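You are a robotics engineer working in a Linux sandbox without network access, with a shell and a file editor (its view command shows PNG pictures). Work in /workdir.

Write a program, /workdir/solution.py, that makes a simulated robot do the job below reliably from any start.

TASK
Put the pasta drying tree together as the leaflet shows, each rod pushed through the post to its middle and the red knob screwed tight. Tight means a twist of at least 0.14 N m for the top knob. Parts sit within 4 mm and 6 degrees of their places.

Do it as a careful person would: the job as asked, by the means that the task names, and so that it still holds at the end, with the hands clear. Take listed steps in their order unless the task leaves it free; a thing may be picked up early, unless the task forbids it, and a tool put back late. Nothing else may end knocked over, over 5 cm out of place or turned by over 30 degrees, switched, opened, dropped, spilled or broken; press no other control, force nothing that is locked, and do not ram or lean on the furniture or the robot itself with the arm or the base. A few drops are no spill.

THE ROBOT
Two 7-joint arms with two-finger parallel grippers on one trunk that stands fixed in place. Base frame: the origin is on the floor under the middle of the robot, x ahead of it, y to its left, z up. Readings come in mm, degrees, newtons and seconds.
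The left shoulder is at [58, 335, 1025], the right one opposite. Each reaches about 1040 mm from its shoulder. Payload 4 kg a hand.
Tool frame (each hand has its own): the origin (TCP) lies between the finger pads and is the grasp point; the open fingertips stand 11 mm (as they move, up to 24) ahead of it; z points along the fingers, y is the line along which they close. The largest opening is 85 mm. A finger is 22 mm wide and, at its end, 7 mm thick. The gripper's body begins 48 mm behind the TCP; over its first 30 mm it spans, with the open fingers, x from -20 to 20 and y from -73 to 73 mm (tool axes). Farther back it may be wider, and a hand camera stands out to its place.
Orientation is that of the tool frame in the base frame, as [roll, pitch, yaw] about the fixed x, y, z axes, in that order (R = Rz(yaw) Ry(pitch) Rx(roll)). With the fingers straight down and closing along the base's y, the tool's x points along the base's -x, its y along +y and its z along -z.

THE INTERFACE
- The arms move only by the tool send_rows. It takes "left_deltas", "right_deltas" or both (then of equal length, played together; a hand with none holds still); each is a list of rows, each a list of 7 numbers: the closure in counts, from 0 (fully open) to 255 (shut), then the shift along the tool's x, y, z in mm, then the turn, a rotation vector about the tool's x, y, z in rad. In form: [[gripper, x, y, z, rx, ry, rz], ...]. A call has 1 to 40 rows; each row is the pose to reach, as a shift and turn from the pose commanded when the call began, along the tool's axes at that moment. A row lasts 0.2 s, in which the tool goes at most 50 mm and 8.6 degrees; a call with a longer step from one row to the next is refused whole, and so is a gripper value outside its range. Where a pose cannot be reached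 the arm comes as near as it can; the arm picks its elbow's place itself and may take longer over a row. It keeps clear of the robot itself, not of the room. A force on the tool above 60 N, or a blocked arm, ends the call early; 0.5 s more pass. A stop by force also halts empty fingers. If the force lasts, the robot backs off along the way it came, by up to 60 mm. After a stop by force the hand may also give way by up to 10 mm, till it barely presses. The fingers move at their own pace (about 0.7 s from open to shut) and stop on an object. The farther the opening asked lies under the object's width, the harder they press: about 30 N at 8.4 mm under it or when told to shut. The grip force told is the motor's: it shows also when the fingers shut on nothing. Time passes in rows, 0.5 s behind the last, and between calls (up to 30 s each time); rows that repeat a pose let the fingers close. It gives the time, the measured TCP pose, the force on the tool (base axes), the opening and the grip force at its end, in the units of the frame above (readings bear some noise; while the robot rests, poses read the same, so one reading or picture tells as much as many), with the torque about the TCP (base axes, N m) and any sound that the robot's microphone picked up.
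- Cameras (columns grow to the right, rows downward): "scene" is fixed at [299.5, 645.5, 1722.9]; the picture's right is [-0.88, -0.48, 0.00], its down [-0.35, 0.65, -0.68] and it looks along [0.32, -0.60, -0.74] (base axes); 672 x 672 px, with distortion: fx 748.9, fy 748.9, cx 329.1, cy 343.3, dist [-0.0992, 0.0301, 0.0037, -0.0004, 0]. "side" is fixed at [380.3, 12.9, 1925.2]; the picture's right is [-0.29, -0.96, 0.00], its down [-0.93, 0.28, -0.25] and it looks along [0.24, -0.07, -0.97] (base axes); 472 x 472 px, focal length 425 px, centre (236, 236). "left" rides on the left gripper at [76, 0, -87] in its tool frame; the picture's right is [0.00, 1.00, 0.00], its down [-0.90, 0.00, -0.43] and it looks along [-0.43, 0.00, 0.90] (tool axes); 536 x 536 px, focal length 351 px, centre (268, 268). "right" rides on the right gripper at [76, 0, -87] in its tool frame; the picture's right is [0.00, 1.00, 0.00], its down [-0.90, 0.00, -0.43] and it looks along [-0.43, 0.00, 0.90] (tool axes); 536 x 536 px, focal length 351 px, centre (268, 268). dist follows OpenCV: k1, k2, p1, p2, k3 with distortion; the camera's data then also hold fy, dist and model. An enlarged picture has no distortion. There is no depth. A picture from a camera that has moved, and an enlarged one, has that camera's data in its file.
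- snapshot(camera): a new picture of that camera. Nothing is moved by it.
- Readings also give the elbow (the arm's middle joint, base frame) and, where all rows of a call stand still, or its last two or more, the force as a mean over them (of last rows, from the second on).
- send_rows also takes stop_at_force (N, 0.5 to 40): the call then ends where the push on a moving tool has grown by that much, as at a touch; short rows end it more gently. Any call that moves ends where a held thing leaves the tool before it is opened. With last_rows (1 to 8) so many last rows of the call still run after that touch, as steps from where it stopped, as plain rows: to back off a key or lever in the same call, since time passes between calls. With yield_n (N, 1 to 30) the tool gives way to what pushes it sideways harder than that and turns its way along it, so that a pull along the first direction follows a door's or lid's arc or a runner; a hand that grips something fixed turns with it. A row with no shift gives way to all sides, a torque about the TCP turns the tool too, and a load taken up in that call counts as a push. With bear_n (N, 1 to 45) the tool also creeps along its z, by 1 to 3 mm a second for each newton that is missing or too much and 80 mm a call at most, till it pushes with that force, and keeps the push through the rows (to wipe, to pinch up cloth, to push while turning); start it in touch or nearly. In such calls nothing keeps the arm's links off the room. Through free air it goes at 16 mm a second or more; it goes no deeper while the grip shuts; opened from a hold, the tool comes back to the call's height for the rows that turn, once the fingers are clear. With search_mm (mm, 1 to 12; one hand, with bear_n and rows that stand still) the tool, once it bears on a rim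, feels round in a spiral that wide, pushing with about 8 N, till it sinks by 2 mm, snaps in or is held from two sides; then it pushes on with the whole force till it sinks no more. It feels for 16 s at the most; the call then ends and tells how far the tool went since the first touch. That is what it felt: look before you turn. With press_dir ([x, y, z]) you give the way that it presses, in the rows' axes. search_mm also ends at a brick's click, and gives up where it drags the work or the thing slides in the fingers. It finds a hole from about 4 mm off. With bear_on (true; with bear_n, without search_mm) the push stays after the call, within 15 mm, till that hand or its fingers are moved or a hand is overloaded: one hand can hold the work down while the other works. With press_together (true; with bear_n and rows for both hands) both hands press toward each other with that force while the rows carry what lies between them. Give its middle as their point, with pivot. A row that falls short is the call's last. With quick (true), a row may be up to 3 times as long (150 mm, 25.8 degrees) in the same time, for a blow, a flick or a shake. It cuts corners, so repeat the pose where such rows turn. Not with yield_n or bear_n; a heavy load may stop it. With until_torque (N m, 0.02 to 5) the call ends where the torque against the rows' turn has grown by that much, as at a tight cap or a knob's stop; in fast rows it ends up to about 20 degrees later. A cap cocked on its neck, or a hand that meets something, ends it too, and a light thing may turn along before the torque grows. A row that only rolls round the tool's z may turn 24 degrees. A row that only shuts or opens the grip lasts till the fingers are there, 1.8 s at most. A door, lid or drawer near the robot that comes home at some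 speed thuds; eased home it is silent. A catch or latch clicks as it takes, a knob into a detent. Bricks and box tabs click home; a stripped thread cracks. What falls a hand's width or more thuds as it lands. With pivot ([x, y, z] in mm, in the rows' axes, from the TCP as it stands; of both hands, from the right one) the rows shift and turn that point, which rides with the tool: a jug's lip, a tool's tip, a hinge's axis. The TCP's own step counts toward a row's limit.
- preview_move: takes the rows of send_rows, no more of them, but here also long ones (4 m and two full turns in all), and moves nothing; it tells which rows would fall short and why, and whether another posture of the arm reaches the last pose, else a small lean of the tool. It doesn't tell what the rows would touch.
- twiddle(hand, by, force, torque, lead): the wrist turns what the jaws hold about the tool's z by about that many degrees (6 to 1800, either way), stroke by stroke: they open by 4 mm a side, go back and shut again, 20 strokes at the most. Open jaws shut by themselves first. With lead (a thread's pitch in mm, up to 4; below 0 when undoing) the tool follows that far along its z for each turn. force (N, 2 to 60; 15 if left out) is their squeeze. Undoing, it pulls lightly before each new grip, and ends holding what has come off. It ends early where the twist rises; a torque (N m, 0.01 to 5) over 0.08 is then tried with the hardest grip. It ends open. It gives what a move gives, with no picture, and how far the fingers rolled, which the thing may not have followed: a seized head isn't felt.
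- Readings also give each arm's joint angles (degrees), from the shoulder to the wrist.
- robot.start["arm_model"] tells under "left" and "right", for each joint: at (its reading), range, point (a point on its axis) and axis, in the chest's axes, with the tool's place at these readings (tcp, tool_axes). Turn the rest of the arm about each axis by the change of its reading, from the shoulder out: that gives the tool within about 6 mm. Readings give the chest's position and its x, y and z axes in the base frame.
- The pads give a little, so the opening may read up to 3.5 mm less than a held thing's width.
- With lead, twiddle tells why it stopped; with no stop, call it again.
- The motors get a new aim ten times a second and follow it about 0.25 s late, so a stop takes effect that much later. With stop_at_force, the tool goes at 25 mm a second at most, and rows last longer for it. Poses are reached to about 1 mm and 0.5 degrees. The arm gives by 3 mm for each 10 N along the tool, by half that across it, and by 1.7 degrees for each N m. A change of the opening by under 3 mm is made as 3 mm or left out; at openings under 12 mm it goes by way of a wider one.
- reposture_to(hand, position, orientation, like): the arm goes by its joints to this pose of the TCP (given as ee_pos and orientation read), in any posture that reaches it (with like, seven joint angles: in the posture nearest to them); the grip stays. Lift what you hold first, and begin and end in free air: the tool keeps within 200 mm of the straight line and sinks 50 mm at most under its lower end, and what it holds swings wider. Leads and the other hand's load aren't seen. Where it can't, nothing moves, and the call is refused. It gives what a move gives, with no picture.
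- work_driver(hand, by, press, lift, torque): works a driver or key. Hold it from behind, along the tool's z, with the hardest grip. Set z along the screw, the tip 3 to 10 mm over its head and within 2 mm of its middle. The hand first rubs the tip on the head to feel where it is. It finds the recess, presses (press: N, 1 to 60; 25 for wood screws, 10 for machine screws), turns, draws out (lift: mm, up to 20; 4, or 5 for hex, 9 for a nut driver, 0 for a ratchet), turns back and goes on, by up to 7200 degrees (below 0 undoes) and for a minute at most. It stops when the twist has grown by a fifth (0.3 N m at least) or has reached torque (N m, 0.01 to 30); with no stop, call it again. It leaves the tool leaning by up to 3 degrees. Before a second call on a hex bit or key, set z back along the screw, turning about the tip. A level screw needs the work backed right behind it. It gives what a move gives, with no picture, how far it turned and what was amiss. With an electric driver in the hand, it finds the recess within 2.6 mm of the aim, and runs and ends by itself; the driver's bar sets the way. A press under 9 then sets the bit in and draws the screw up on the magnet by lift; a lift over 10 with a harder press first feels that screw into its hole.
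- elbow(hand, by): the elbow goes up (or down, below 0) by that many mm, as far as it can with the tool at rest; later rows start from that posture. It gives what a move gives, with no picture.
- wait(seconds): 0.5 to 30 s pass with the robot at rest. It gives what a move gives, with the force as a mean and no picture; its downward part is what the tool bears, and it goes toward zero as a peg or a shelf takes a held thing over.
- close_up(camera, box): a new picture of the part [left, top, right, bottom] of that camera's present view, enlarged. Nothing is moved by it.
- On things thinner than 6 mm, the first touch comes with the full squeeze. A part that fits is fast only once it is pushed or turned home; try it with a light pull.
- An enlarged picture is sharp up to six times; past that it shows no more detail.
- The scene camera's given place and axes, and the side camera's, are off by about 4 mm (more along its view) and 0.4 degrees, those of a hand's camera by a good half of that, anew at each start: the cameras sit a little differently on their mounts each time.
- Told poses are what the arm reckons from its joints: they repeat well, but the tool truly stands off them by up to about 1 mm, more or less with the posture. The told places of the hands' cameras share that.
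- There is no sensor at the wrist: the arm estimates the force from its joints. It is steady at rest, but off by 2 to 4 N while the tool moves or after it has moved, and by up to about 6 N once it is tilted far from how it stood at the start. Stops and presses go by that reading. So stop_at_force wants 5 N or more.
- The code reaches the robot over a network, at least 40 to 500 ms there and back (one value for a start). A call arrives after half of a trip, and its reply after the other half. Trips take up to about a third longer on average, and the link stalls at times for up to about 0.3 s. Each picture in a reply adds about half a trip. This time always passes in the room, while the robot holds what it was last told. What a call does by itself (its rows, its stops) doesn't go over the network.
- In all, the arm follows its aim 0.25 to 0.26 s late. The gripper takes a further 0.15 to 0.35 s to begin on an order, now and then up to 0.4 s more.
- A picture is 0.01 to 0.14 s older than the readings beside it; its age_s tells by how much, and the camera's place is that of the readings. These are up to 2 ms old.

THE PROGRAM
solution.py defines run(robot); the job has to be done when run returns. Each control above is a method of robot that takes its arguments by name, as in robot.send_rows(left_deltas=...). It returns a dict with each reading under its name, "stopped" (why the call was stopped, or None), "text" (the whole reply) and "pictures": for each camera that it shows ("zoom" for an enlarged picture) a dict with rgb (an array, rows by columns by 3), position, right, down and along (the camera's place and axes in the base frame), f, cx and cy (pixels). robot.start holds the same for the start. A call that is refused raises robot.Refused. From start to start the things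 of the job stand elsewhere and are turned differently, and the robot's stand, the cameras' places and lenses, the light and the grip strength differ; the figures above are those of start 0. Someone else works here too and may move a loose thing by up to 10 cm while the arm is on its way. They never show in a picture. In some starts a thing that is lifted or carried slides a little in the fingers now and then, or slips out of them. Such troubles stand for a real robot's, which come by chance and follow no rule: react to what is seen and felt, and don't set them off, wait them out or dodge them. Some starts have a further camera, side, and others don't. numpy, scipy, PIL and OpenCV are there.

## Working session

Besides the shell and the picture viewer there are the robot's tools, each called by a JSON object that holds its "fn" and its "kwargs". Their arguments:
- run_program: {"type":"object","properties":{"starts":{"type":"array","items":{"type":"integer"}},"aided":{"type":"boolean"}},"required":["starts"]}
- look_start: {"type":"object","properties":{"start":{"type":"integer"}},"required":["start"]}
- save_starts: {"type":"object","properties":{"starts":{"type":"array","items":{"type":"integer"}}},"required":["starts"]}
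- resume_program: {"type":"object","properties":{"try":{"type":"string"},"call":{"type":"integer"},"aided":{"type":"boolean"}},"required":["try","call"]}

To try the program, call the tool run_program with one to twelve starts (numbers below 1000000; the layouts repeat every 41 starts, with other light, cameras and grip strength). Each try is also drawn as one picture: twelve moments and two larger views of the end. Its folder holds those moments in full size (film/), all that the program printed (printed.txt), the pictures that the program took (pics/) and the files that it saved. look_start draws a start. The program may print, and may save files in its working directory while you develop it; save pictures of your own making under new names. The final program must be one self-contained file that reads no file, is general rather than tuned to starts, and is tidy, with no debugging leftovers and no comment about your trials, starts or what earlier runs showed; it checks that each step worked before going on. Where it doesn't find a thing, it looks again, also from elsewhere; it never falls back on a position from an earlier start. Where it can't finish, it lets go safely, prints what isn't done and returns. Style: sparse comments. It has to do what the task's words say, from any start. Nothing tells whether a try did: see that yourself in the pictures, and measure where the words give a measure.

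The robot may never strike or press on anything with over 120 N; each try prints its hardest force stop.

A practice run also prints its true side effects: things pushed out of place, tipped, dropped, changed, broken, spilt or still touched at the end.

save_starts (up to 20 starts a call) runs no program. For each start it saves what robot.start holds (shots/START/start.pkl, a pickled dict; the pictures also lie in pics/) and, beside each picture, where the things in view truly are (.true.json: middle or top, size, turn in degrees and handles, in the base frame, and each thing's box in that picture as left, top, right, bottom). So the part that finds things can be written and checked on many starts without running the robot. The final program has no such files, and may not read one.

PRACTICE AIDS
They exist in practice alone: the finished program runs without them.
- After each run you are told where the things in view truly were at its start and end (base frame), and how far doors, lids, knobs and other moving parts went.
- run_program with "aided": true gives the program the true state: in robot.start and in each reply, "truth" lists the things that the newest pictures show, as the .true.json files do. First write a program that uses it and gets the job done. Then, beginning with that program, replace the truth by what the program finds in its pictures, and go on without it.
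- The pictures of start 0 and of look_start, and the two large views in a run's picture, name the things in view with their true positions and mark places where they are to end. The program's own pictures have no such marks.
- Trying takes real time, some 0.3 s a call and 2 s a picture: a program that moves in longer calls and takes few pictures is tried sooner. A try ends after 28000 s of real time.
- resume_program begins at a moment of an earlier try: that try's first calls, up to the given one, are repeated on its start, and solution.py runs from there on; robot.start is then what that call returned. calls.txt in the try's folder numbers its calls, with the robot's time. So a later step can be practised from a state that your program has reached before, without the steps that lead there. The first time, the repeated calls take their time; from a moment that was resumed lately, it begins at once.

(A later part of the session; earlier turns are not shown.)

```bash
cd /workdir && cat src/c_arm.py src/d_vis.py
```

```text
# ---------------------------------------------------------------- arms

UPPER_ARM, FOREARM, HAND = 420.8, 314.4, 309.5
LIMITS = np.array([[-170, 170], [-121, 121], [-150, 150], [10, 140], [-140, 140], [-112, 112], [-168, 168]])
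SIGNS = {'left': np.array([-1, 1, 1, 1, 1, 1, 1]), 'right': np.array([1, 1, -1, 1, -1, 1, -1])}
CAMERA = pose((76, 0, -87), np.array([[0, 1, 0], [-.9026, 0, -.4305], [-.4305, 0, .9026]]).T)
WIDE = 85.0


def aim(target, course, elevation, distance, roll=0.0):
    """A tool pose whose camera looks down at a target, which shows a little above the picture's middle."""
    sight = stance(target, course, elevation)[:3, 2]
    T = stance(target - distance * sight, course, elevation + 11)
    return turned(frame(T[:3, 3], T[:3, 2], T[:3, 1]), sight, roll, T[:3, 3]) @ inv(CAMERA)


def link(a, b, radius):
    return block(frame(a, b - a), (-radius, -radius, 0), (radius, radius, np.linalg.norm(b - a)))


def hand_blocks(gap):
    tip, y, span = 24 - 13 * (gap / WIDE) ** 2, gap / 2, 62 + 13 * gap / WIDE
    boxes = [((-20, -span, -98), (20, span, -50)), ((-38, -38, -160), (38, 38, -85)),
             ((-57, -22, -120), (-35, 22, -80)), ((66, -14, -114), (97, 14, -82)),
             ((35, -50, -160), (80, 50, -138)), ((-50, -50, -360), (50, 50, -160))]
    for s in (-1, 1):
        boxes += [((-11, s * y, tip - 12), (11, s * (y + 8), tip)),
                  ((-11, s * y, tip - 48), (11, s * (y + 14), tip - 12)),
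                  ((-19, s * y, tip - 70), (19, s * (y + 32), tip - 48))]
    return [block(np.eye(4), a, b) for a, b in boxes]


def zyz(M):
    return np.stack([np.arctan2(M[:, 1, 2], M[:, 0, 2]), np.arccos(np.clip(M[:, 2, 2], -1, 1)),
                     np.arctan2(M[:, 2, 1], -M[:, 2, 0])], -1)


class Arm:
    def __init__(self, robot, name, readings):
        self.robot, self.name, self.readings = robot, name, readings
        self.side = 1 if name == 'left' else -1
        self.shoulder = np.array(readings['chest position']) + [60, 332 * self.side, 0]
        self.rest = stance([470, 470 * self.side, 1090], -15 * self.side, 55)
        self.goal, self.opening = self.pose, WIDE
        self.mount = np.eye(4)
        self.held = self.grip = self.source = self.exit = None

    def read(self, key):
        return np.array(self.readings[f'{self.name}_{key}'], float)

    @property
    def pose(self):
        return pose(self.read('ee_pos'), Rotation.from_euler('xyz', self.read('orientation'), degrees=True).as_matrix())

    @property
    def gap(self):
        return float(self.read('finger_gap'))

    def grips(self, part):
        return -4 < self.gap - part.width < 3

    def tool_at(self, joints):
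        angles = joints * SIGNS[self.name]
        upper = Rotation.from_euler('ZYZ', angles[:3], degrees=True).as_matrix()
        fore = upper @ turn(Y, angles[3])
        hand = fore @ Rotation.from_euler('ZYZ', angles[4:], degrees=True).as_matrix()
        return pose(self.shoulder + (UPPER_ARM * upper + FOREARM * fore + HAND * hand)[:, 2], hand * [-1, -1, 1])

    def postures(self, T):
        """Joint angles that reach T, and how comfortable each is (below 0: of no use)."""
        line = T[:3, 3] - HAND * T[:3, 2] - self.shoulder
        reach = np.linalg.norm(line)
        bend = (reach ** 2 - UPPER_ARM ** 2 - FOREARM ** 2) / (2 * UPPER_ARM * FOREARM)
        if abs(bend) >= 1:
            return np.zeros((1, 7)), np.array([-99.0])
        axis = line / reach
        top = unit(UP - axis[2] * axis)
        swivel = np.radians(np.arange(-120, 121, 6))[:, None]
        run = (UPPER_ARM ** 2 + reach ** 2 - FOREARM ** 2) / (2 * reach)
        elbow = run * axis + np.sqrt(UPPER_ARM ** 2 - run ** 2) * (
            np.cos(swivel) * top + np.sin(swivel) * np.cross(axis, top))
        upper, fore = elbow / UPPER_ARM, (line - elbow) / FOREARM
        hinge = unit(np.cross(upper, fore))
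        first = zyz(np.stack([np.cross(hinge, upper), hinge, upper], -1))
        wrist = zyz(np.stack([np.cross(hinge, fore), hinge, fore], 1) @ T[:3, :3] * [-1, -1, 1])
        joints = np.vstack([np.column_stack([first, np.full(len(first), np.arccos(bend)), w])
                            for w in (wrist, wrist * [1, -1, 1] + [np.pi, 0, np.pi])])
        joints = wrap(np.degrees(joints) * SIGNS[self.name])
        room = np.minimum(joints - LIMITS[:, 0], LIMITS[:, 1] - joints).min(1)
        return joints, np.minimum(room, np.tile(np.minimum(elbow[:, 2] + 100, elbow[:, 1] * self.side + 200), 2) / 5)

    def comfort(self, *poses):
        return min(self.postures(T)[1].max() for T in poses)

    def hand(self):
        """The hand's boxes in the tool's frame, with what it holds."""
        return hand_blocks(self.held.width) + self.held.blocks(self.grip) if self.held else hand_blocks(self.opening)

    def blocks(self):
        T = self.pose
        wrist, elbow = T[:3, 3] - HAND * T[:3, 2], self.read('elbow')
        return placed(T, hand_blocks(max(self.gap, 0))) + [link(elbow, wrist, 55), link(self.shoulder, elbow, 60)]

    def carrying(self, T):
        """The tool pose that brings the held part to T."""
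        return T @ inv(self.held.pose) @ self.goal

    def rows(self, poses):
        rows, last = [], np.zeros(3)
        for T in poses:
            twist = twist_between(self.goal, T)
            spin = np.radians(twist[3:])
            last = min(spin, spin - 2 * np.pi * unit(spin + 1e-12), key=lambda v: np.linalg.norm(v - last))
            rows.append([int(round(255 - 3 * self.opening)), *twist[:3].tolist(), *last.tolist()])
        return {self.name + '_deltas': rows}

    def note(self, reply, goal):
        self.readings.update(reply)
        self.goal = goal if goal is not None and not reply['stopped'] else self.pose
        if self.held and not self.grips(self.held):
            raise Trouble(f'the {self.held.name} slipped out of the {self.name} hand')
        if self.held:
            self.held.pose = self.pose @ self.grip
        return reply['stopped']

    def play(self, poses, **options):
        """Runs through the poses; returns why the arm was stopped, if it was."""
        for i in range(0, len(poses), 40):
            piece = poses[i:i + 40]
            stopped = self.note(self.robot.send_rows(**self.rows(piece), **options),
                                None if 'bear_n' in options else piece[-1])
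            if stopped:
                return stopped
        return None

    def go(self, *stops, step=45.0):
        stopped = self.play(between(self.goal, stops, min(step, 35) if self.held else step, 8, ease=True))
        if stopped or apart(self.pose, stops[-1])[0] > 10:
            raise Trouble(f"the {self.name} hand didn't get where it was sent ({stopped})")

    def feel(self, stop, force, step=4.0):
        return self.play(between(self.goal, [stop], step, 2), stop_at_force=force)

    def jaws(self, opening):
        self.opening = opening
        self.play([self.goal])

    def bend(self, joints):
        T = self.tool_at(joints)
        reply = self.robot.reposture_to(
            hand=self.name, position=T[:3, 3].tolist(), like=joints.tolist(),
            orientation=Rotation.from_matrix(T[:3, :3]).as_euler('xyz', degrees=True).tolist())
        if self.note(reply, T):
            raise Trouble(f"the {self.name} arm couldn't change its posture")

    def follows(self, stops):
        for step, angle in ((70, 15), (140, 30), (300, 60)):
            poses = between(self.goal, stops, step, angle)
            if len(poses) <= 40:
                return 'fall short' not in self.robot.preview_move(**self.rows(poses))['text']
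        return False
# ---------------------------------------------------------------- fitting outlines to pictures

class View:
    """A picture of a hand's camera, with the things that may hide others in it."""

    def __init__(self, picture, arm, things):
        self.rgb = np.asarray(picture['rgb'], np.float32)
        self.size = self.rgb.shape[0]
        self.lens = np.array([[picture['f'], 0, picture['cx'] - .5], [0, picture['f'], picture['cy'] - .5], [0, 0, 1]])
        self.arm, self.tool = arm, arm.pose
        self.seat = inv(self.tool) @ pose(picture['position'], np.column_stack(
            [picture['right'], picture['down'], picture['along']]))
        self.screens = [(thing, box) for thing in things for box in thing.blocks()]
        self.slopes = {}

    @property
    def camera(self):
        return self.tool @ self.arm.mount @ self.seat

    @property
    def eye(self):
        return self.camera[:3, 3]

    def project(self, points, camera=None):
        p = apply(inv(self.camera if camera is None else camera), points) @ self.lens.T
        return p[..., :2] / np.maximum(p[..., 2:], 1)

    def scale(self, points):
        return self.lens[0, 0] / np.maximum(apply(inv(self.camera), points)[..., 2], 20)

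    def ray(self, pixel):
        return unit(self.camera[:3, :3] @ inv(self.lens) @ np.r_[pixel, 1])

    def sees(self, part, points):
        uv = self.project(points)
        return ((uv > 3) & (uv < self.size - 4)).all(1) & unhidden(
            self.eye, points, [box for thing, box in self.screens if thing is not part])

    def normals(self, T, edges):
        way = self.project(apply(T, edges[:, :3] + edges[:, 3:])) - self.project(apply(T, edges[:, :3]))
        return unit(way + 1e-9)[:, ::-1] * [1, -1]

    def edges(self, part, T):
        """The points of a part's outline that are in sight, and the outline's normals in the picture."""
        edges = part.outline(apply(inv(T), self.eye))
        edges = edges[self.sees(part, apply(T, edges[:, :3]))]
        return edges[:, :3], self.normals(T, edges)

    def flat(self, T, half, step):
        """The picture laid out on the x-y plane of T."""
        n = 2 * int(half / step) + 1
        grid = np.array([[step, 0, -step * (n // 2)], [0, step, -step * (n // 2)], [0, 0, 0], [0, 0, 1]])
        return cv2.warpPerspective(self.rgb, self.lens @ (inv(self.camera) @ T @ grid)[:3], (n, n),
                                   flags=cv2.INTER_LINEAR | cv2.WARP_INVERSE_MAP)

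    def contrast(self, uv, normals, blur):
        """The size of the colour step across a line through each pixel."""
        blur = max(1.0, round(blur * 2) / 2)
        if blur not in self.slopes:
            soft = cv2.GaussianBlur(self.rgb, (0, 0), blur) * (blur * 1.45 / 8)
            self.slopes[blur] = cv2.Sobel(soft, -1, 1, 0), cv2.Sobel(soft, -1, 0, 1)
        uv, normals = uv.astype(np.float32), normals.astype(np.float32)
        gx, gy = (cv2.remap(g, uv, None, cv2.INTER_LINEAR) for g in self.slopes[blur])
        return np.linalg.norm(gx * normals[..., :1] + gy * normals[..., 1:], axis=-1)


def sweep(views, part, axes, *ranges, blur=1.0):
    """Tries every mix of (twist index, reach, step) about the axes, and leaves the part where it fits best."""
    twists = np.zeros((1, 6))
    for index, reach, step in ranges:
        values = np.arange(-int(reach / step), int(reach / step) + 1) * step
        twists = (twists[:, None] + values[:, None] * np.eye(6)[index]).reshape(-1, 6)
    turns = Rotation.from_rotvec(np.radians(twists[:, 3:])).as_matrix()
    local = inv(axes) @ part.pose
    score = -1e-4 * np.abs(twists).sum(1)
    for view in views:
        points, normals = view.edges(part, part.pose)
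        if len(points):
            soft = blur * np.median(view.scale(apply(part.pose, points)))
            for some in np.array_split(np.arange(len(twists)), len(twists) // 2000 + 1):
                moved = apply(local, points) @ turns[some].transpose(0, 2, 1) + twists[some, None, :3]
                step = view.contrast(view.project(moved, inv(axes) @ view.camera), normals, soft)
                score[some] += (step / (step + 25)).sum(1)
    part.pose = nudged(axes, twists[score.argmax()]) @ local


def rodlike(core, *sides):
    """From 0 to 1, how much a colour stands out from those beside it as pale wood does."""
    def shades(colour):
        red, green, blue = np.moveaxis(colour, -1, 0)
        return np.log(red + green + 40), 2 * (red - blue) / (red + 30)
    (light, warmth), (lights, warmths) = shades(core), shades(np.array(sides))
    ridge = np.maximum(light - lights.max(0), warmth - 1.7 * warmths.max(0))
    return np.clip(ridge / .2, 0, 1) * (core[..., 0] > core[..., 2] + 6)


def slide(views, rod, reach, bias=0.0):
    """Moves a rod along itself to where the pictures show it. Returns how much it looks like a rod there."""
    run = np.arange(-int(reach + ROD_HALF) - 12, int(reach + ROD_HALF) + 13)
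    line, span = rod.middle + run[:, None] * rod.axis, np.abs(np.arange(-ROD_HALF - 12, ROD_HALF + 13))
    body, rim = span < ROD_HALF, np.sign(ROD_HALF - span) * (np.abs(span - ROD_HALF) < 11)
    tip = np.maximum(1 - np.abs(span - ROD_HALF) / 2, 0)
    score = shown = total = 0
    for view in views:
        across = np.arange(-10, 11)[:, None, None] * unit(np.cross(view.eye - rod.middle, rod.axis))
        strip = cv2.remap(view.rgb, view.project(line + across).astype(np.float32), None, cv2.INTER_LINEAR)
        core, seen = strip[8:13].mean(0), view.sees(rod, line)
        like = rodlike(core, strip[:3].mean(0), strip[-3:].mean(0))
        step = np.linalg.norm(np.roll(core, 1, 0) - np.roll(core, -1, 0), axis=1)
        score = score + np.convolve((like - .4) * seen, body / 40 + rim / 10, 'valid') + np.convolve(
            step / (step + 25) * seen, tip / 2, 'valid')
        shown, total = shown + np.convolve(like * seen, body, 'valid'), total + np.convolve(seen * 1.0, body, 'valid')
    shifts = run[len(span) // 2:-(len(span) // 2)]
    best = (score - bias * (np.abs(shifts) > 3)).argmax()
    rod.pose = along(rod.pose, shifts[best])
    return shown[best] / max(total[best], 80)


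def match(view, part, T, reach):
    """Pairs outline points with the nearest clear edges. Returns the pairs and how many points were in sight."""
    points, normals = view.edges(part, T)
    if not len(points):
        return (points, normals, normals, np.zeros(0)), 0
    uv, scale = view.project(apply(T, points)), view.scale(apply(T, points))
    ticks = np.linspace(-1, 1, 41)
    span = (reach * scale + 1.5)[:, None]
    step = view.contrast(uv[:, None] + (span * ticks)[..., None] * normals[:, None], normals[:, None],
                         .3 * np.median(scale))
    step = cv2.GaussianBlur(step, (5, 1), 1)
    peaks = (step[:, 1:-1] >= step[:, :-2]) & (step[:, 1:-1] > step[:, 2:]) & (step[:, 1:-1] > 5)
    k = (peaks * step[:, 1:-1] * (1 - .7 * ticks[1:-1] ** 2)).argmax(1) + 1
    a, b, c = (step[np.arange(len(k)), k + d] for d in (-1, 0, 1))
    offset = ticks[k] + .025 * (c - a) / np.maximum(2 * b - a - c, 1e-6)
    ok = peaks.any(1)
    found = uv + span * offset[:, None] * normals
    return (points[ok], normals[ok], found[ok], scale[ok]), len(points)


def misses(view, pairs, T, camera=None):
    points, normals, found, scale = pairs
    return ((view.project(apply(T, points), camera) - found) * normals).sum(1) / scale


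def share(view, part, T):
    """How much of a part's outline lies on edges in a picture."""
    pairs, total = match(view, part, T, 1.2)
    return (np.abs(misses(view, pairs, T)) < .5 + .4 / pairs[3]).sum() / max(total, 30)


def solve(residuals, x, noise):
    """Robust least squares; each unknown is counted in units of how far it may be off."""
    r = residuals(x)
    J = np.column_stack([(residuals(x + .01 * e) - r) / .01 for e in np.eye(len(x))])
    step = np.zeros(len(x))
    for _ in range(12):
        weight = .25 / (noise ** 2 + (r + J @ step) ** 2)
        step = -np.linalg.solve(J.T * weight @ J + np.eye(len(x)), J.T * weight @ r + x)
    return x + step


def polish(views, *fits, slack=0.0, reaches=(2.5, 1.5, 1.0)):
    """Fits each (part, axes, spread in mm and degrees) to the edges; a camera may stand off its told place by
    the slack. Returns the shares that fit, by part and view."""
    spread = np.concatenate([fit[2] for fit in fits] + [[slack] * 3] * len(views))
    basis = np.diag(spread)[np.flatnonzero(spread)]
    starts = [inv(axes) @ part.pose for part, axes, _ in fits]

    def poses(x):
        return [nudged(fit[1], twist) @ start
                for fit, start, twist in zip(fits, starts, (x @ basis)[:6 * len(fits)].reshape(-1, 6))]

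    def sights(x):
        return [(view, fit[0], shifted(T, shift)) for fit, T in zip(fits, poses(x))
                for view, shift in zip(views, (x @ basis)[6 * len(fits):].reshape(-1, 3))]

    def residuals(x):
        return np.concatenate([misses(view, pairs, T) for (view, _, T), pairs in zip(sights(x), found)])
    x = np.zeros(len(basis))
    for reach in reaches:
        found = [match(*sight, reach)[0] for sight in sights(x)]
        x = solve(residuals, x, reach / 3)
    for fit, T in zip(fits, poses(x)):
        fit[0].pose = T
    return np.reshape([share(*sight) for sight in sights(x)], (len(fits), -1))


def refit(views, part, reach, swing):
    """Follows a resting part that may have shifted or turned a little. Returns the share that fits in each view."""
    sweep(views, part, pose(part.middle), (0, reach, 1.5), (1, reach, 1.5), (5, swing, .75), blur=1.5)
    return polish(views, (part, pose(part.middle), (3, 3, 0, 0, 0, min(swing, 2))), slack=1)[0]


def calibrate(views, foot):
    """Finds how a hand's camera truly sits, and where the foot is, from that camera's views of it."""
    arm = views[0].arm
    spread = np.r_[2.5, 2.5, 2.5, .3, .3, .3, 5, 5, .7, 2, [.35] * 3 * len(views)]

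    def unpack(x):
        x = x * spread
        T = nudged(foot.pose, np.r_[x[6:9], 0, 0, x[9]])
        return nudged(CAMERA, x[:6]) @ inv(CAMERA), T, [shifted(T, slack) for slack in x[10:].reshape(-1, 3)]

    def residuals(x):
        mount, _, places = unpack(x)
        return np.concatenate([misses(view, pairs, T, view.tool @ mount @ view.seat)
                               for view, pairs, T in zip(views, found, places)])
    x, seen = np.zeros(len(spread)), []
    for view in views:
        guess = Foot(foot.pose)
        sweep([view], guess, guess.pose, (0, 14, 1), (1, 14, 1), (2, 6, 2))
        polish([view], (guess, guess.pose, (5, 5, 3, .5, .5, 2)))
        seen.append(guess.pose)
    for noise in (1.0, .4, .3):
        found = [match(view, foot, T, 1.2)[0] for view, T in zip(views, seen)]
        x = solve(residuals, x, noise)
        arm.mount, place, seen = unpack(x)
    if min(share(view, foot, T) for view, T in zip(views, seen)) < .55:
        arm.mount = np.eye(4)
        raise Trouble(f"the {arm.name} camera's views of the foot don't agree")
    foot.pose = pose(np.r_[place[:2, 3], foot.pose[2, 3]], place[:3, :3])
```

```bash
cd /workdir && cat src/a_geo.py src/b_parts.py
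```

```text
"""Puts the pasta drying tree together: post into the foot, eight rods from the bottom up, knob on top."""
import itertools
from collections import namedtuple
from functools import partial

import cv2
import numpy as np
from scipy.spatial.transform import Rotation

X, Y, UP = np.eye(3)

# Sizes in mm. A part's frame has z along its axis: the foot's and a board's lie in their top faces,
# the post's and the knob's in their lower ends, a rod's in its middle.
TABLE = 740.0
BOARD_HALF, BOARD_HEIGHT, CRADLE_HEIGHT = (150.0, 130.0), 10.0, 14.0
FOOT_HALF, FOOT_HEIGHT, SOCKET_DEPTH = 80.0, 30.0, 24.0
POST_HALF, POST_LENGTH, STUD = 16.0, 250.0, 12.0
HOLES = [85.0 + 20 * i for i in range(8)]
ROD_HALF, ROD_RADIUS = 140.0, 5.0
KNOB_RADIUS, KNOB_WAIST, KNOB_HEIGHT, THREAD = 18.0, 24.0, 40.0, 1.25
KNOB_NECK = [(0, 12), (14.3, 12)]
KNOB_HEAD = [(14.3, 12), (19, 17.4), (30, 18), (37, 14.2), (40, 7)]


class Trouble(Exception):
    """A step didn't work out."""


class NoWay(Trouble):
    """A hand can't get to a pose."""


class Missing(Trouble):
    """A part isn't where it was looked for."""


# ---------------------------------------------------------------- geometry

def unit(v):
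    v = np.asarray(v, float)
    return v / np.linalg.norm(v, axis=-1, keepdims=True)


def heading(angle):
    return np.array([np.cos(np.radians(angle)), np.sin(np.radians(angle)), 0.0])


def bearing(v):
    return np.degrees(np.arctan2(v[1], v[0]))


def wrap(angle, period=360):
    return (angle + period / 2) % period - period / 2


def turn(axis, angle):
    return Rotation.from_rotvec(unit(axis) * np.radians(angle)).as_matrix()


def pose(place=(0, 0, 0), axes=np.eye(3)):
    T = np.eye(4)
    T[:3, :3], T[:3, 3] = axes, place
    return T


def frame(place, z, x=(.001, 0, -1)):
    z = unit(z)
    x = unit(x - np.dot(x, z) * z)
    return pose(place, np.column_stack([x, np.cross(z, x), z]))


def stance(place, course, pitch):
    """A tool pose that points along a course, pitched down, with the camera on top."""
    c, s = np.cos(np.radians(pitch)), np.sin(np.radians(pitch))
    return frame(place, c * heading(course) - s * UP, s * heading(course) + c * UP)


def inv(T):
    return np.linalg.inv(T)


def apply(T, points):
    return np.asarray(points, float) @ T[:3, :3].T + T[:3, 3]


def shifted(T, shift):
    return pose(T[:3, 3] + shift, T[:3, :3])


def along(T, distance):
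    return shifted(T, distance * T[:3, 2])


def turned(T, axis, angle, pivot):
    R = turn(axis, angle)
    return pose(pivot - R @ pivot, R) @ T


def nudged(T, twist):
    """T moved by a shift (mm) and a turn (degrees) in its own axes."""
    return T @ pose(twist[:3], Rotation.from_rotvec(np.radians(twist[3:6])).as_matrix())


def twist_between(A, B):
    D = inv(A) @ B
    return np.r_[D[:3, 3], np.degrees(Rotation.from_matrix(D[:3, :3]).as_rotvec())]


def apart(A, B):
    twist = twist_between(A, B)
    return np.linalg.norm(twist[:3]), np.linalg.norm(twist[3:])


def tilt(T):
    return np.degrees(np.arccos(np.clip(T[2, 2], -1, 1)))


def squared_up(T, like):
    """The quarter turn of an upright frame that comes nearest to another frame."""
    course = bearing(like[:3, 0])
    return pose(T[:3, 3], turn(UP, course + wrap(bearing(T[:3, 0]) - course, 90)))


def between(start, stops, step, angle, ease=False):
    poses = []
    for stop in stops:
        far, wide = apart(start, stop)
        n = max(1, int(np.ceil(max(far / step, wide / angle) * (1.6 if ease else 1))))
        shares = np.arange(1, n + 1) / n
        twist = twist_between(start, stop)
        poses += [nudged(start, twist * share) for share in ((1 - np.cos(np.pi * shares)) / 2 if ease else shares)]
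        start = stop
    return poses


def block(T, low, high):
    low, high = np.array(low, float), np.array(high, float)
    return T @ pose((low + high) / 2), np.abs(high - low) / 2


def placed(T, blocks, growth=0.0):
    return [(T @ B, half + growth) for B, half in blocks]


def skin(blocks, spacing=9.0):
    """Points on the edges and faces of boxes; coarser on big ones."""
    points = []
    for T, half in blocks:
        pitch = max(spacing, half.min() / 2)
        grid = np.array(list(itertools.product(*[np.linspace(-h, h, int(2 * h / pitch) + 2) for h in half])))
        points.append(apply(T, grid[(np.abs(grid) > half - 1e-6).any(1)]))
    return np.vstack(points)


def clearance(poses, points, blocks, most=60.0):
    """For each pose, the least distance from the points that ride on it to any of the boxes."""
    centre = (points.min(0) + points.max(0)) / 2
    radius = np.linalg.norm(points - centre, axis=1).max()
    least = np.full(len(poses), most)
    for T, half in blocks:
        local = inv(T) @ np.asarray(poses)
        near = np.linalg.norm(np.maximum(np.abs(local[:, :3, :3] @ centre + local[:, :3, 3]) - half, 0), axis=1)
        near = near < radius + least
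        if near.any():
            gaps = np.abs(local[near, :3, :3] @ points.T + local[near, :3, 3:]) - half[:, None]
            least[near] = np.minimum(least[near], gaps.max(1).min(1))
    return least


def unhidden(eye, points, blocks):
    free = np.ones(len(points), bool)
    for T, half in blocks:
        start = apply(inv(T), eye)
        if (np.abs(start) > half + 3).any():
            way = apply(inv(T), points) - start + 1e-9
            a, b = (-half - 1 - start) / way, (half + 1 - start) / way
            enter, leave = np.minimum(a, b).max(1), np.maximum(a, b).min(1)
            free &= ~((enter < leave) & (enter > 0) & (enter < 1))
    return free
# ---------------------------------------------------------------- parts

# How a hand holds a part that stands upright: at what height, pitched how far, how deep between the pads
# and how far off the part's axis.
Hold = namedtuple('Hold', 'height pitch sink rise', defaults=(12.0, 0.0))


def gripping(hold, spin):
    return along(stance(hold.height * UP - hold.rise * heading(spin), spin, hold.pitch), -hold.sink)


def stroke(a, b, spacing=6.0, trim=2.0):
    """Rows of point and tangent along a straight edge."""
    a, b = np.array(a, float), np.array(b, float)
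    length = np.linalg.norm(b - a)
    steps = np.linspace(trim, length - trim, int(length / spacing) + 2)[:, None]
    return np.hstack([a + steps * unit(b - a), 0 * steps + unit(b - a)])


def ring(centre, u, v, radius, n=12):
    a = np.linspace(0, 2 * np.pi, n, endpoint=False)[:, None]
    return np.hstack([centre + radius * (np.cos(a) * u + np.sin(a) * v), np.cos(a) * v - np.sin(a) * u])


def box_edges(box, eye, spacings):
    corners, edges = np.array(box, float), []
    facing = np.array([eye < corners[0], eye > corners[1]])
    for k, spacing in enumerate(spacings):
        i, j = (k + 1) % 3, (k + 2) % 3
        for s, t in itertools.product((0, 1), repeat=2):
            if spacing and (facing[s, i] or facing[t, j]):
                a, b = corners.copy()
                a[i], a[j] = b[i], b[j] = corners[s, i], corners[t, j]
                edges.append(stroke(a, b, spacing))
    return np.vstack(edges)


def hole_axis(i):
    return X if i % 2 else Y


class Part:
    """A thing with a pose, boxes that enclose it, and the edges that it shows to an eye in its own frame."""
    centre, boxes, askew = 0.0, [], 5.0

    def __init__(self, T):
        self.pose = T

    @property
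    def middle(self):
        return apply(self.pose, self.centre * UP)

    @property
    def axis(self):
        return self.pose[:3, 2]

    def blocks(self, T=None):
        return [block(self.pose if T is None else T, low, high) for low, high in self.boxes]

    def corners(self, T=None):
        return apply(self.pose if T is None else T, list(itertools.product(*zip(*self.boxes[0]))))

    def frames(self):
        return [self.pose]

    def settle(self):
        """Lays a part that nearly rests on a level surface right onto it."""
        T = self.frames()[0]
        upward = max(np.vstack([T[:3, :3].T, -T[:3, :3].T]), key=lambda v: v[2])
        lean = np.degrees(np.arccos(min(upward[2], 1)))
        if lean < self.askew:
            T = turned(T, np.cross(upward, UP) + 1e-9, lean, self.middle)
            drop = min(TABLE + np.array(self.levels) - self.corners(T)[:, 2].min(), key=abs)
            self.pose = shifted(T, drop * UP) if abs(drop) < 5.5 else self.pose


class Foot(Part):
    name = 'foot'
    boxes = [((-FOOT_HALF, -FOOT_HALF, -FOOT_HEIGHT), (FOOT_HALF, FOOT_HALF, 0))]

    def outline(self, eye):
        return box_edges(self.boxes[0], eye, (6, 6, 6))


class Board(Part):
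    boxes = [(-np.r_[BOARD_HALF, BOARD_HEIGHT], np.r_[BOARD_HALF, 0])]
    boxes += [((x - 7, -48, 0), (x + 7, 122, 20)) for x in (-80, 80)]

    def outline(self, eye):
        return box_edges(self.boxes[0], eye, (10, 10, 0))


class Post(Part):
    name, centre, width, opening, levels = 'post', POST_LENGTH / 2, 2 * POST_HALF, 58.0, (0, BOARD_HEIGHT)
    boxes = [((-POST_HALF, -POST_HALF, 0), (POST_HALF, POST_HALF, POST_LENGTH)),
             ((-4, -4, POST_LENGTH), (4, 4, POST_LENGTH + STUD))]
    spins = (0, 90, 180, 270)
    slips = (0, 12, 1.5), (2, 18, 1.5), (4, 14, .7)
    holds = [Hold(115, 0), Hold(100, 0), Hold(125, -8), Hold(150, -15), Hold(125, 20), Hold(140, 40),
             Hold(150, 140), Hold(150, 160), Hold(170, 180), Hold(110, -40), Hold(110, -25), Hold(110, 205)]

    def outline(self, eye):
        edges = [box_edges(self.boxes[0], eye, (3, 3, 6))]
        for i, height in enumerate(HOLES):
            out = hole_axis(i) * np.sign(eye @ hole_axis(i))
            centre = POST_HALF * out + height * UP
            if unit(eye - centre) @ out > .4:
                edges.append(ring(centre, UP, np.cross(out, UP), 5.5))
        return np.vstack(edges)


class Rod(Part):
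    name, width, opening, askew = 'rod', 2 * ROD_RADIUS, 28.0, 1.5
    levels = (0, BOARD_HEIGHT, BOARD_HEIGHT + CRADLE_HEIGHT)
    boxes = [((-ROD_RADIUS, -ROD_RADIUS, -ROD_HALF), (ROD_RADIUS, ROD_RADIUS, ROD_HALF))]
    spins = (0, -15, 15, -30, 30)
    slips = (0, 12, 1), (4, 20, .4)
    holds = [Hold(height, pitch, 12, rise) for rise in (0, 7, 13) for height in (-45, -65, -100) for pitch in (-50, -38)]
    pushes = [Hold(-45, -50), Hold(-80, -50), Hold(-115, -50), Hold(-125, -78), Hold(70, -50), Hold(10, -50)]

    def frames(self):
        return [frame(self.middle, s * self.axis) for s in (1, -1)]

    def outline(self, eye):
        toward = unit(eye * [1, 1, 0])
        across = np.cross(UP, toward)
        edges = [stroke(s * ROD_RADIUS * across - ROD_HALF * UP, s * ROD_RADIUS * across + ROD_HALF * UP, 6, 5)
                 for s in (-1, 1)]
        for s in (-1, 1):
            rims = [s * ROD_HALF * UP + t * 3 * toward for t in (-1, 1)]
            rims += [s * (ROD_HALF - 3) * UP + t * ROD_RADIUS * toward for t in (-1, 1)]
            rim = max(rims, key=lambda p: s * (p[2] - eye[2]) / (np.linalg.norm(eye[:2]) - p @ toward))
            edges.append(stroke(rim - 1.5 * across, rim + 1.5 * across, .5, 0))
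        return np.vstack(edges)


class Knob(Part):
    name, centre, width, opening, askew = 'knob', 22.0, 2 * KNOB_RADIUS, 52.0, 8.0
    levels = (0, BOARD_HEIGHT, FOOT_HEIGHT)
    boxes = [((-KNOB_RADIUS, -KNOB_RADIUS, 0), (KNOB_RADIUS, KNOB_RADIUS, KNOB_HEIGHT))]
    spins = range(0, 360, 15)
    slips = (0, 12, 1.5), (2, 18, 1.5), (4, 36, 4)
    holds = [Hold(KNOB_WAIST, pitch) for pitch in (55, 45, 35, 65, 25, 15, 5, 125, 135, 145, 115, 155, 165, 175)]
    holds += [Hold(KNOB_WAIST - 3, pitch) for pitch in (210, 220, 235, -30, -40, -55, -15, 195)]
    rims = [np.vstack([ring(z * UP, X, Y, radius, 36)[:, :3] for z, radius in profile])
            for profile in (KNOB_NECK, KNOB_HEAD)]

    def frames(self):
        return [frame(self.pose[:3, 3], self.axis)]

    def outline(self, eye):
        lens = inv(frame(eye, KNOB_WAIST * UP - eye))

        def drawn(points):
            p = apply(lens, points)
            return (p[:, :2] / p[:, 2:] * np.linalg.norm(eye)).astype(np.float32)
        hulls = [rims[cv2.convexHull(drawn(rims), returnPoints=False)[:, 0]] for rims in self.rims]
        edges = []
        for hull, other in (hulls, hulls[::-1]):
            loop = np.vstack([hull, hull[:1]])
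            run = np.r_[0, np.cumsum(np.linalg.norm(np.diff(drawn(loop), axis=0), axis=1) + 1e-6)]
            at = np.arange(0, run[-1], 1.5)
            k = np.searchsorted(run, at, 'right') - 1
            way = loop[k + 1] - loop[k]
            points = loop[k] + way * ((at - run[k]) / np.diff(run)[k])[:, None]
            border = drawn(other)
            clear = [cv2.pointPolygonTest(border, p.tolist(), True) < -1 for p in drawn(points)]
            edges.append(np.hstack([points, unit(way + 1e-9)])[clear])
        return np.vstack(edges)
```

```bash
cd /workdir && cat src/e_find.py src/f_scene.py
```

```text
# ---------------------------------------------------------------- finding the parts

def mean_over(image, length, width):
    return cv2.blur(image, (2 * int(length / 4) + 1, 2 * int(width / 4) + 1))


def slid(image, dx, dy):
    return np.roll(image, (-int(round(dy / 2)), -int(round(dx / 2))), (0, 1))


def scan(view, height, angles, respond, count, gap, fan=25):
    """The best places and courses for a pattern in a level plane, at 2 mm a pixel."""
    sight = view.ray(np.array([.5, .3]) * view.size)
    centre = view.eye + sight * (height - view.eye[2]) / sight[2]
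    hits = []
    for angle in angles:
        T = pose(centre, turn(UP, angle))
        score = respond(view.flat(T, 490, 2.0))[85:-85, 85:-85].copy()
        for _ in range(count):
            v, u = np.unravel_index(score.argmax(), score.shape)
            hits.append((score[v, u], T @ pose(np.r_[2.0 * (np.array([u, v]) - len(score) // 2), 0])))
            score[max(v - gap[1] // 2, 0):v + gap[1] // 2 + 1, max(u - gap[0] // 2, 0):u + gap[0] // 2 + 1] = -9
    best = []
    for score, T in sorted(hits, key=lambda hit: -hit[0]):
        if score > 0 and len(best) < count and not any(
                (np.abs(t[:2]) < gap).all() and abs(wrap(t[5], 180)) <= fan
                for t in (twist_between(B, T) for _, B in best)):
            best.append((score, T))
    return best


def foot_response(image):
    white = np.log(image.min(2) + 20)
    inside, outside = mean_over(white, 130, 18), mean_over(white, 110, 8)
    inner, outer = mean_over(white, 18, 130), mean_over(white, 8, 110)
    rims = [slid(inside, 0, s * 66) for s in (-1, 1)] + [slid(inner, s * 66, 0) for s in (-1, 1)]
    beyond = [slid(outside, 0, s * 90) for s in (-1, 1)] + [slid(outer, s * 90, 0) for s in (-1, 1)]
    darkest = np.min(rims, 0)
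    return np.tanh(darkest - np.array(beyond)).mean(0) + .5 * np.tanh(darkest - mean_over(white, 24, 24))


def hole_response(image):
    core = mean_over(np.log(image[..., 0] + 20), 5, 5)
    around = np.min([slid(core, 10 * x, 10 * y) for x, y in ((1, 0), (-1, 0), (0, 1), (0, -1))], 0)
    wood = mean_over((image[..., 0] - image[..., 2]) / (image[..., 0] + 20), 200, 20)
    dark = cv2.dilate(np.minimum(around - core, .5), np.ones((3, 3)))
    row = [slid(dark, x, 0) for x in (-60, -20, 20, 60)]
    return (np.sum(row, 0) - np.max(row, 0)) / 3 * (wood > .08)


def rod_response(image):
    core = mean_over(image, 9, 5)
    ridge = rodlike(core, slid(core, 0, 9), slid(core, 0, -9))
    beyond = mean_over(ridge, 20, 1)
    return mean_over(ridge, 276, 1) - .1 * (slid(beyond, 156, 0) + slid(beyond, -156, 0))


def board_response(image):
    wood = np.clip((image[..., 0] - image[..., 2]) / (image[..., 0] + 20) / .25, 0, 1)
    a, b = BOARD_HALF
    long, short = mean_over(wood, 1.8 * a, 10), mean_over(wood, 10, 1.8 * b)
    steps = [slid(long, 0, s * (b - 8)) - slid(long, 0, s * (b + 12)) for s in (-1, 1)]
    steps += [slid(short, s * (a - 8), 0) - slid(short, s * (a + 12), 0) for s in (-1, 1)]
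    return np.mean(steps, 0) * mean_over(wood, 1.8 * a, 1.8 * b)


def shown_twice(shares, least=.5):
    return np.sort(shares)[-2] > least


def find_foot(views):
    fits = []
    for view in views:
        for _, T in scan(view, TABLE + FOOT_HEIGHT, range(0, 90, 10), foot_response, 2, (60, 60), 90):
            foot = Foot(T)
            sweep([view], foot, T, (0, 12, 2), (1, 12, 2), (5, 24, 1.5), blur=2)
            if share(view, foot, foot.pose) > .25:
                sweep(views, foot, foot.pose, (0, 8, 2), (1, 8, 2), blur=2)
                shares = polish(views, (foot, foot.pose, (5, 5, 0, 0, 0, 3)), slack=3)[0]
                if shown_twice(shares):
                    fits.append((shares.sum(), foot))
    return max(fits, key=lambda fit: fit[0], default=(0, None))[1]


def find_boards(views, foot):
    hits = [hit for view in views
            for hit in scan(view, TABLE + BOARD_HEIGHT, range(0, 180, 4), board_response, 2, (150, 150), 90)]
    boards = []
    for score, T in sorted(hits, key=lambda hit: -hit[0]):
        if score > .4 and len(boards) < 2 and all(apart(T, board.pose)[0] > 220 for board in boards):
            cradle_side = np.sign(T[:3, 1] @ (T[:3, 3] - foot.middle))
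            boards.append(Board(frame(T[:3, 3], UP, cradle_side * T[:3, 0])))
            refit(views, boards[-1], 15, 3)
    return boards


def lying_fits(views, kind, T):
    """Fits for a rod or the post that was guessed from the first view: level on each surface, then at any slant."""
    eye = views[0].eye
    for level in kind.levels[::-1]:
        bar = kind(T)
        bar.pose = shifted(T, (bar.middle - eye) * (TABLE + level + kind.width / 2 - T[2, 3]) / (T[2, 3] - eye[2]))
        sweep(views[:1], bar, frame(bar.middle, bar.axis), (1, 5, 1), (2, 12, 1), (3, 2, .25))
        yield bar, refit(views, bar, 3, 1)
    bar = kind(T)

    def axes():
        return frame(bar.middle, bar.axis, eye - bar.middle)
    sweep(views[:1], bar, axes(), (1, 6, 1), (3, 3, .3))
    sweep(views, bar, axes(), (0, 42, 2), (4, 20, .8), blur=1.5)
    sweep(views, bar, axes(), (2, 30, .7))
    shares = polish(views, (bar, axes(), (3, 3, 3, 1.5, 1.5, 4 * (kind is Post))), slack=.5)[0]
    if bar.corners()[:, 2].min() > TABLE - 8:
        yield bar, shares


def ridge(view, rod):
    """How much a rod's place in a picture looks like a rod."""
    across = np.cross(view.eye - rod.middle, rod.axis)
    image = view.flat(frame(rod.middle, np.cross(rod.axis, across), rod.axis), 170, 2.0)
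    return rod_response(image)[84:87, 85].max()


def same_line(view, rod, other):
    normal = unit(np.cross(other.axis, other.middle - view.eye))
    ends = apply(rod.pose, [-100 * UP, 100 * UP])
    return np.abs((ends - view.eye) @ normal).max() < 9 and np.linalg.norm(rod.middle - other.middle) < 150


def find_rods(views, fitted, heights):
    """Rods other than the fitted ones, the clearest first."""
    fits = []
    for height, k in itertools.product(heights, range(len(views))):
        order = views[k:] + views[:k]
        for score, T in scan(order[0], height, range(0, 180, 2), rod_response, 12, (140, 8)):
            guess = Rod(frame(T[:3, 3], T[:3, 0]))
            known = fitted + [rod for clear, rod, _ in fits if clear > .93]
            if score < .45 or any(same_line(order[0], guess, rod) for rod in known):
                continue
            for rank, (rod, shares) in enumerate(lying_fits(order, Rod, guess.pose)):
                ridges = np.array([ridge(view, rod) for view in order]) * (shares > .35)
                best = np.argsort(ridges)[-2:]
                if ridges[best].min() > .62:
                    fits.append((ridges[best].mean() - .01 * rank ** 2, rod, [order[i] for i in best]))
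                if ridges[best].min() > .95 and shares[best].min() > .5:
                    break
    rods = []
    for clear, rod, best in sorted(fits, key=lambda fit: -fit[0]):
        if clear > .62 and not any(same_line(view, rod, known) for known in fitted + rods for view in best):
            rods.append(rod)
    return rods


def find_post(views):
    fits = []
    for k in range(len(views)):
        order = views[k:] + views[:k]
        for score, T in scan(order[0], TABLE + BOARD_HEIGHT + Post.width, range(0, 180, 3), hole_response, 2, (60, 12)):
            for way, odd in itertools.product((1, -1), (0, 1)) if score > .12 else ():
                lying = frame(T[:3, 3] - POST_HALF * UP, way * T[:3, 0])
                guess = nudged(lying, (0, 0, -np.mean(HOLES[odd::2]), 0, 0, 90 - 90 * odd))
                fits += [(np.sort(shares)[-3:].sum(), post) for post, shares in lying_fits(order, Post, guess)
                         if shown_twice(shares)]
        if k and fits:
            break
    return max(fits, key=lambda fit: fit[0], default=(0, None))[1]


def red_mask(view):
    red, rest = view.rgb[..., 0], view.rgb[..., 1:]
    mask = (red > 1.55 * rest.max(2) + 8) & (rest[..., 0] < 1.25 * rest[..., 1] + 12)
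    return cv2.morphologyEx(mask.astype(np.uint8), cv2.MORPH_CLOSE, np.ones((3, 3)))


def red_spots(views):
    """Places where two or more views show a red patch of the knob's size, the surest first."""
    blobs = []
    for view in views:
        _, _, stats, middles = cv2.connectedComponentsWithStats(red_mask(view))
        blobs.append([(middle, area) for middle, area in zip(middles[1:], stats[1:, cv2.CC_STAT_AREA]) if area > 40])

    def likeness(view, found, place):
        uv, radius = view.project(place), KNOB_RADIUS * view.scale(place)
        return max([1 - abs(np.log(area / np.pi / radius ** 2)) for middle, area in found
                    if np.linalg.norm(uv - middle) < .5 * radius] + [0])
    spots = []
    for (a, ours), (b, theirs) in itertools.combinations(zip(views, blobs), 2):
        for (p, _), (q, _) in itertools.product(ours, theirs):
            u, v = a.ray(p), b.ray(q)
            s, t = np.linalg.lstsq(np.column_stack([u, -v]), b.eye - a.eye, rcond=None)[0]
            place = (a.eye + s * u + b.eye + t * v) / 2
            if TABLE + 5 < place[2] < TABLE + 320:
                likes = [likeness(view, found, place) for view, found in zip(views, blobs)]
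                if shown_twice(likes, .1):
                    spots.append((sum(likes), place))
    return [place for _, place in sorted(spots, key=lambda spot: -spot[0])]


def centred(patch):
    rows, columns = np.nonzero(patch)
    return np.roll(patch, (60 - int(rows.mean() + .5), 60 - int(columns.mean() + .5)), (0, 1)) if len(rows) else patch


def orient_knob(views, place):
    """The knob at about a place, turned as close views show it."""
    axes = np.array([np.sqrt(1 - z * z) * heading(137.5 * i) + z * UP for i, z in enumerate(np.linspace(-1, 1, 300))])
    guesses = [Knob(along(frame(place, axis), -Knob.centre)) for axis in axes]
    overlap = np.zeros(len(guesses))
    for view in views:
        zoom, uv = 1.5 / view.scale(place), view.project(place)
        patch = cv2.warpAffine(red_mask(view), np.column_stack([zoom * np.eye(2), 60 - zoom * uv]), (120, 120))
        patch = centred(cv2.drawContours(patch, cv2.findContours(patch, cv2.RETR_EXTERNAL, cv2.CHAIN_APPROX_NONE)[0],
                                         -1, 1, cv2.FILLED))
        for i, guess in enumerate(guesses):
            drawn = np.zeros_like(patch)
            for rims in Knob.rims:
                points = (view.project(apply(guess.pose, rims[::2])) - uv) * zoom + 60
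                cv2.fillConvexPoly(drawn, cv2.convexHull(np.int32(16 * points)), 1, shift=4)
            drawn = centred(drawn)
            overlap[i] += (drawn & patch).sum() / (drawn | patch).sum()
    tries = [guesses[0], guesses[-1]]
    for _ in range(5):
        tries.append(Knob(guesses[overlap.argmax()].pose))
        overlap[axes @ tries[-1].axis > .85] = 0
    fits = []
    for knob in tries:
        sweep(views, knob, pose(place), (0, 9, 1.5), (1, 9, 1.5), (2, 9, 1.5), blur=1.2)
        shares = polish(views, (knob, along(knob.pose, knob.centre), (4, 4, 4, 12, 12, 0)), slack=1,
                        reaches=(3, 2.5, 1.5, 1))[0]
        if shown_twice(shares, .55):
            fits.append((shares.sum(), knob))
    return max(fits, key=lambda fit: fit[0], default=(0, None))[1]
# ---------------------------------------------------------------- moving among the things

MARGIN, STANDOFF = 25.0, 80.0
Plan = namedtuple('Plan', 'cost arm part hold grip pick place lead')


def shifts(side):
    return [np.array([-back, out * side, up], float)
            for up, back, out in itertools.product((0, 50, 130, 260), (0, 110, 220), (0, 130))]


def detours(start, goal, side):
    """Routes as lists of stops, the shortest first."""
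    middle = nudged(start, twist_between(start, goal) / 2)
    routes = [(0, [goal])]
    for shift in shifts(side)[1:]:
        a, m, b = (shifted(T, shift) for T in (start, middle, goal))
        for stops in ([a, b, goal], [m, goal], [a, goal], [b, goal]):
            legs = np.diff([T[:3, 3] for T in [start] + stops], axis=0)
            routes.append((np.linalg.norm(legs, axis=1).sum() + 40 * len(stops) - shift[0], stops))
    return [stops for _, stops in sorted(routes, key=lambda route: route[0])]


class Scene:
    """What is known to stand where, and how the hands move and look among it."""

    def __init__(self, robot):
        self.robot = robot
        readings = dict(robot.start)
        self.arms = [Arm(robot, name, readings) for name in ('left', 'right')]
        self.foot = self.post = self.knob = None
        self.boards, self.loose, self.fitted = [], [], []
        self.table = block(pose(), (300, -1500, 0), (1600, 1500, TABLE))
        self.unseen = [block(pose(), (300, -1500, 0), (1600, 1500, TABLE + 80))]

    def other(self, arm):
        return self.arms[arm is self.arms[0]]

    def parts(self):
        return [part for part in (self.foot, self.post, self.knob, *self.loose, *self.fitted) if part]

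    def obstacles(self, *skip):
        return [self.table] + self.unseen + [
            box for thing in self.boards + self.parts() if thing not in skip for box in thing.blocks()]

    def around(self, arm):
        return self.obstacles(arm.held) + placed(np.eye(4), self.other(arm).blocks(), 15)

    def free(self, arm, poses, blocks, margin=MARGIN):
        """Whether a path keeps its distance; it may begin and end close to things."""
        room = clearance(poses, skin(arm.hand()), blocks)
        ramp = 3.0 * np.arange(len(poses))
        needed = np.minimum(margin, np.minimum(room[0] + ramp, max(room[-1], 4) + ramp[::-1]) - 1)
        return (room >= needed).all()

    def routes(self, arm, goal, blocks):
        for stops in detours(arm.goal, goal, arm.side):
            poses = [arm.goal] + between(arm.goal, stops, 20, 5)
            if arm.comfort(*stops) > 0 and self.free(arm, poses, blocks) and arm.comfort(*poses[::-3]) > -8:
                yield stops

    def travel(self, arm, goal, *then):
        """Takes a hand to a goal, in a posture from which it can go on through the further poses."""
        other = self.other(arm)
        for attempt in range(4):
            routes = self.routes(arm, goal, self.around(arm))
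            blocked = True
            for stops in itertools.islice(routes, 5):
                blocked = False
                if arm.follows(stops + list(then)):
                    return arm.go(*stops)
            if blocked and not attempt and not other.held and other.exit is None and apart(other.goal, other.rest)[0] > 5:
                self.make_way(other)
            elif not self.unwind(arm, goal):
                self.draw_back(arm)
        raise NoWay(f'the {arm.name} hand finds no way')

    def make_way(self, arm):
        for stops in itertools.islice(self.routes(arm, arm.rest, self.around(arm)), 5):
            if arm.follows(stops):
                return arm.go(*stops)
        return self.unwind(arm, arm.rest) or self.draw_back(arm)

    def draw_back(self, arm):
        for shift in sorted(shifts(arm.side)[1:], key=lambda shift: abs(np.linalg.norm(shift) - 200)):
            goal = shifted(arm.goal, shift)
            if self.free(arm, [arm.goal] + between(arm.goal, [goal], 20, 5), self.around(arm)) and arm.follows([goal]):
                return arm.go(goal)
        return None

    def unwind(self, arm, goal):
        """Goes by the joints into an easy posture near the goal, if there is room."""
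        now, blocks = arm.read('joint angles'), self.around(arm)
        for shift in shifts(arm.side):
            joints, comfort = arm.postures(shifted(goal, shift))
            best = (np.minimum(comfort, 25) - np.abs(joints[:, [2, 4, 6]]).sum(1) / 10).argmax()
            path = [arm.tool_at(q) for q in np.linspace(now, joints[best], 40)]
            if comfort[best] > 0 and self.free(arm, path, blocks, 45) and clearance(
                    path[-1:], skin(arm.hand()), blocks)[0] > 45:
                for q in np.linspace(now, joints[best], int(np.abs(joints[best] - now).max() / 50) + 2)[1:]:
                    arm.bend(q)
                return True
        return False

    def leave(self, arm):
        if arm.exit is not None:
            goal, arm.exit = arm.exit, None
            arm.go(goal, step=20)

    def look(self, arm, points=None, things=None):
        """A picture from a hand, enlarged to the points."""
        if points is None:
            picture = self.robot.snapshot(camera=arm.name)['pictures'][arm.name]
        else:
            lens = self.robot.start['pictures'][arm.name]
            size = len(lens['rgb'])
            seen = apply(inv(arm.pose @ CAMERA), points)
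            uv = np.clip(size / 2 + lens['f'] * seen[:, :2] / np.maximum(seen[:, 2:], 20), 0, size)
            half = np.clip(np.ptp(uv, axis=0).max() / 2 + 16, size / 12, size / 2 - 1)
            middle = np.clip((uv.min(0) + uv.max(0)) / 2, half + .5, size - half - .5)
            box = np.r_[middle - half, middle + half].tolist()
            picture = self.robot.close_up(camera=arm.name, box=box)['pictures']['zoom']
        return View(picture, arm, self.arms + (self.parts() if things is None else things))

    def watch(self, arm, points, course, elevation, distance, skip=(), keep_off=(), roll=0.0):
        """Brings a camera to where it sees the points, as nearly as it can from the given side."""
        arm.opening = WIDE
        other, hand = self.other(arm), skin(arm.hand())
        busy = placed(np.eye(4), other.blocks() + list(keep_off), 15) if other.held or keep_off else []
        screens = self.obstacles(*skip) + (other.blocks() if busy else [])
        options = []
        for swing, rise, back in itertools.product(range(-60, 61, 15), (0, -8, 12, 25), (0, 70)):
            T = aim(points.mean(0), course + swing, min(elevation + rise, 75), distance + back, roll)
            comfort = arm.comfort(T)
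            if comfort > 3 and clearance([T], hand, self.obstacles() + busy)[0] > MARGIN + 5:
                hidden = 1 - unhidden((T @ CAMERA)[:3, 3], points, screens).mean()
                options.append((abs(swing) + 1.5 * abs(rise) + back / 5 + 150 * hidden - min(comfort, 20), T))
        for _, T in sorted(options, key=lambda option: option[0])[:3]:
            try:
                return self.travel(arm, T)
            except NoWay:
                continue
        raise NoWay(f'the {arm.name} camera finds no place to look from')

    def usable(self, arm, hold, kind, frames, blocks, leads):
        """The tool poses at which an arm can have this hold on a part in one of the frames, with their costs."""
        hand, found = skin(hand_blocks(kind.opening)), []
        for (T, lead), spin in itertools.product(zip(frames, leads), kind.spins):
            tool = T @ gripping(hold, spin)
            if tool[2, 2] > .3 or abs(tool[2, 1]) > .55:
                continue
            path = [tool, shifted(tool, lead / 2), shifted(tool, lead), along(tool, -STANDOFF / 2), along(tool, -STANDOFF)]
            comfort = arm.comfort(*path[::2])
            if comfort > 0:
                room = clearance(path, hand, blocks, 12.0)
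                if room.min() > .5:
                    found.append((40 * abs(tool[2, 1]) - min(comfort, 25) - room.min(), inv(tool) @ T, tool, lead))
        return found

    def choose(self, parts, spots, leads, holds=None, extra=()):
        """Which arm takes which part how, so that it can bring it to one of the spots from its lead."""
        kind, plans = type(parts[0]), []
        for rank, hold in enumerate(holds or kind.holds):
            if plans and min(plan.cost for plan in plans) < 5 * rank - 60:
                break
            for arm in self.arms:
                places = self.usable(arm, hold, kind, spots, self.obstacles(*parts) + list(extra), leads)
                for part in parts if places else ():
                    picks = self.usable(arm, hold, kind, part.frames(), self.obstacles(part) + list(extra), [20 * UP] * 2)
                    plans += [Plan(5 * rank + a + b + np.dot(apart(pick, place), (.03, .1)),
                                   arm, part, hold, grip, pick, place, lead)
                              for a, grip, pick, _ in picks for b, _, place, lead in places]
        return min(plans, key=lambda plan: plan.cost, default=None)

    def grasp(self, plan):
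        """Looks at a part once more from close by, and closes the jaws on it."""
        arm, part = plan.arm, plan.part
        part.pose = before = plan.pick @ plan.grip
        arm.opening = part.opening
        self.travel(arm, along(plan.pick, -STANDOFF), plan.pick)
        if refit([self.look(arm, part.corners())], part, 12, 4 * (part is not self.knob))[0] < .4:
            raise Trouble(f"the {part.name} isn't where it was")
        if apart(before, part.pose)[0] > 10:
            raise Trouble(f'the {part.name} has moved')
        self.close_on(arm, part, part.pose @ inv(plan.grip), plan.hold.rise > 10)
        arm.source = part.pose

    def close_on(self, arm, part, tool, low=False):
        arm.exit = arm.goal
        arm.go(along(tool, -35))
        if arm.feel(tool, 8) or low and arm.feel(shifted(tool, -6 * UP), 6, 1):
            if apart(arm.pose, tool)[0] > 8:
                raise Trouble(f'the {arm.name} hand met something on its way to the {part.name}')
            arm.go(shifted(arm.goal, 1.5 * UP))
        arm.jaws(0)
        if not arm.grips(part):
            arm.jaws(part.opening)
            raise Trouble(f'the {arm.name} hand missed the {part.name}')
        arm.held, arm.grip = part, inv(arm.pose) @ part.pose

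    def bring(self, plan):
        """Takes the part and carries it to its lead."""
        arm = plan.arm
        self.grasp(plan)
        arm.exit = None
        arm.go(shifted(arm.goal, 20 * UP), step=12)
        self.travel(arm, shifted(plan.place, plan.lead), plan.place)
        arm.exit = arm.goal

    def release(self, arm):
        part, arm.held = arm.held, None
        arm.jaws(part.opening)
        arm.exit = along(arm.goal, -STANDOFF)
        self.leave(arm)

    def set_down(self, arm, tool):
        arm.go(shifted(tool, 18 * UP), step=15)
        arm.feel(shifted(tool, -1.5 * UP), 5, 3)
        self.release(arm)
```

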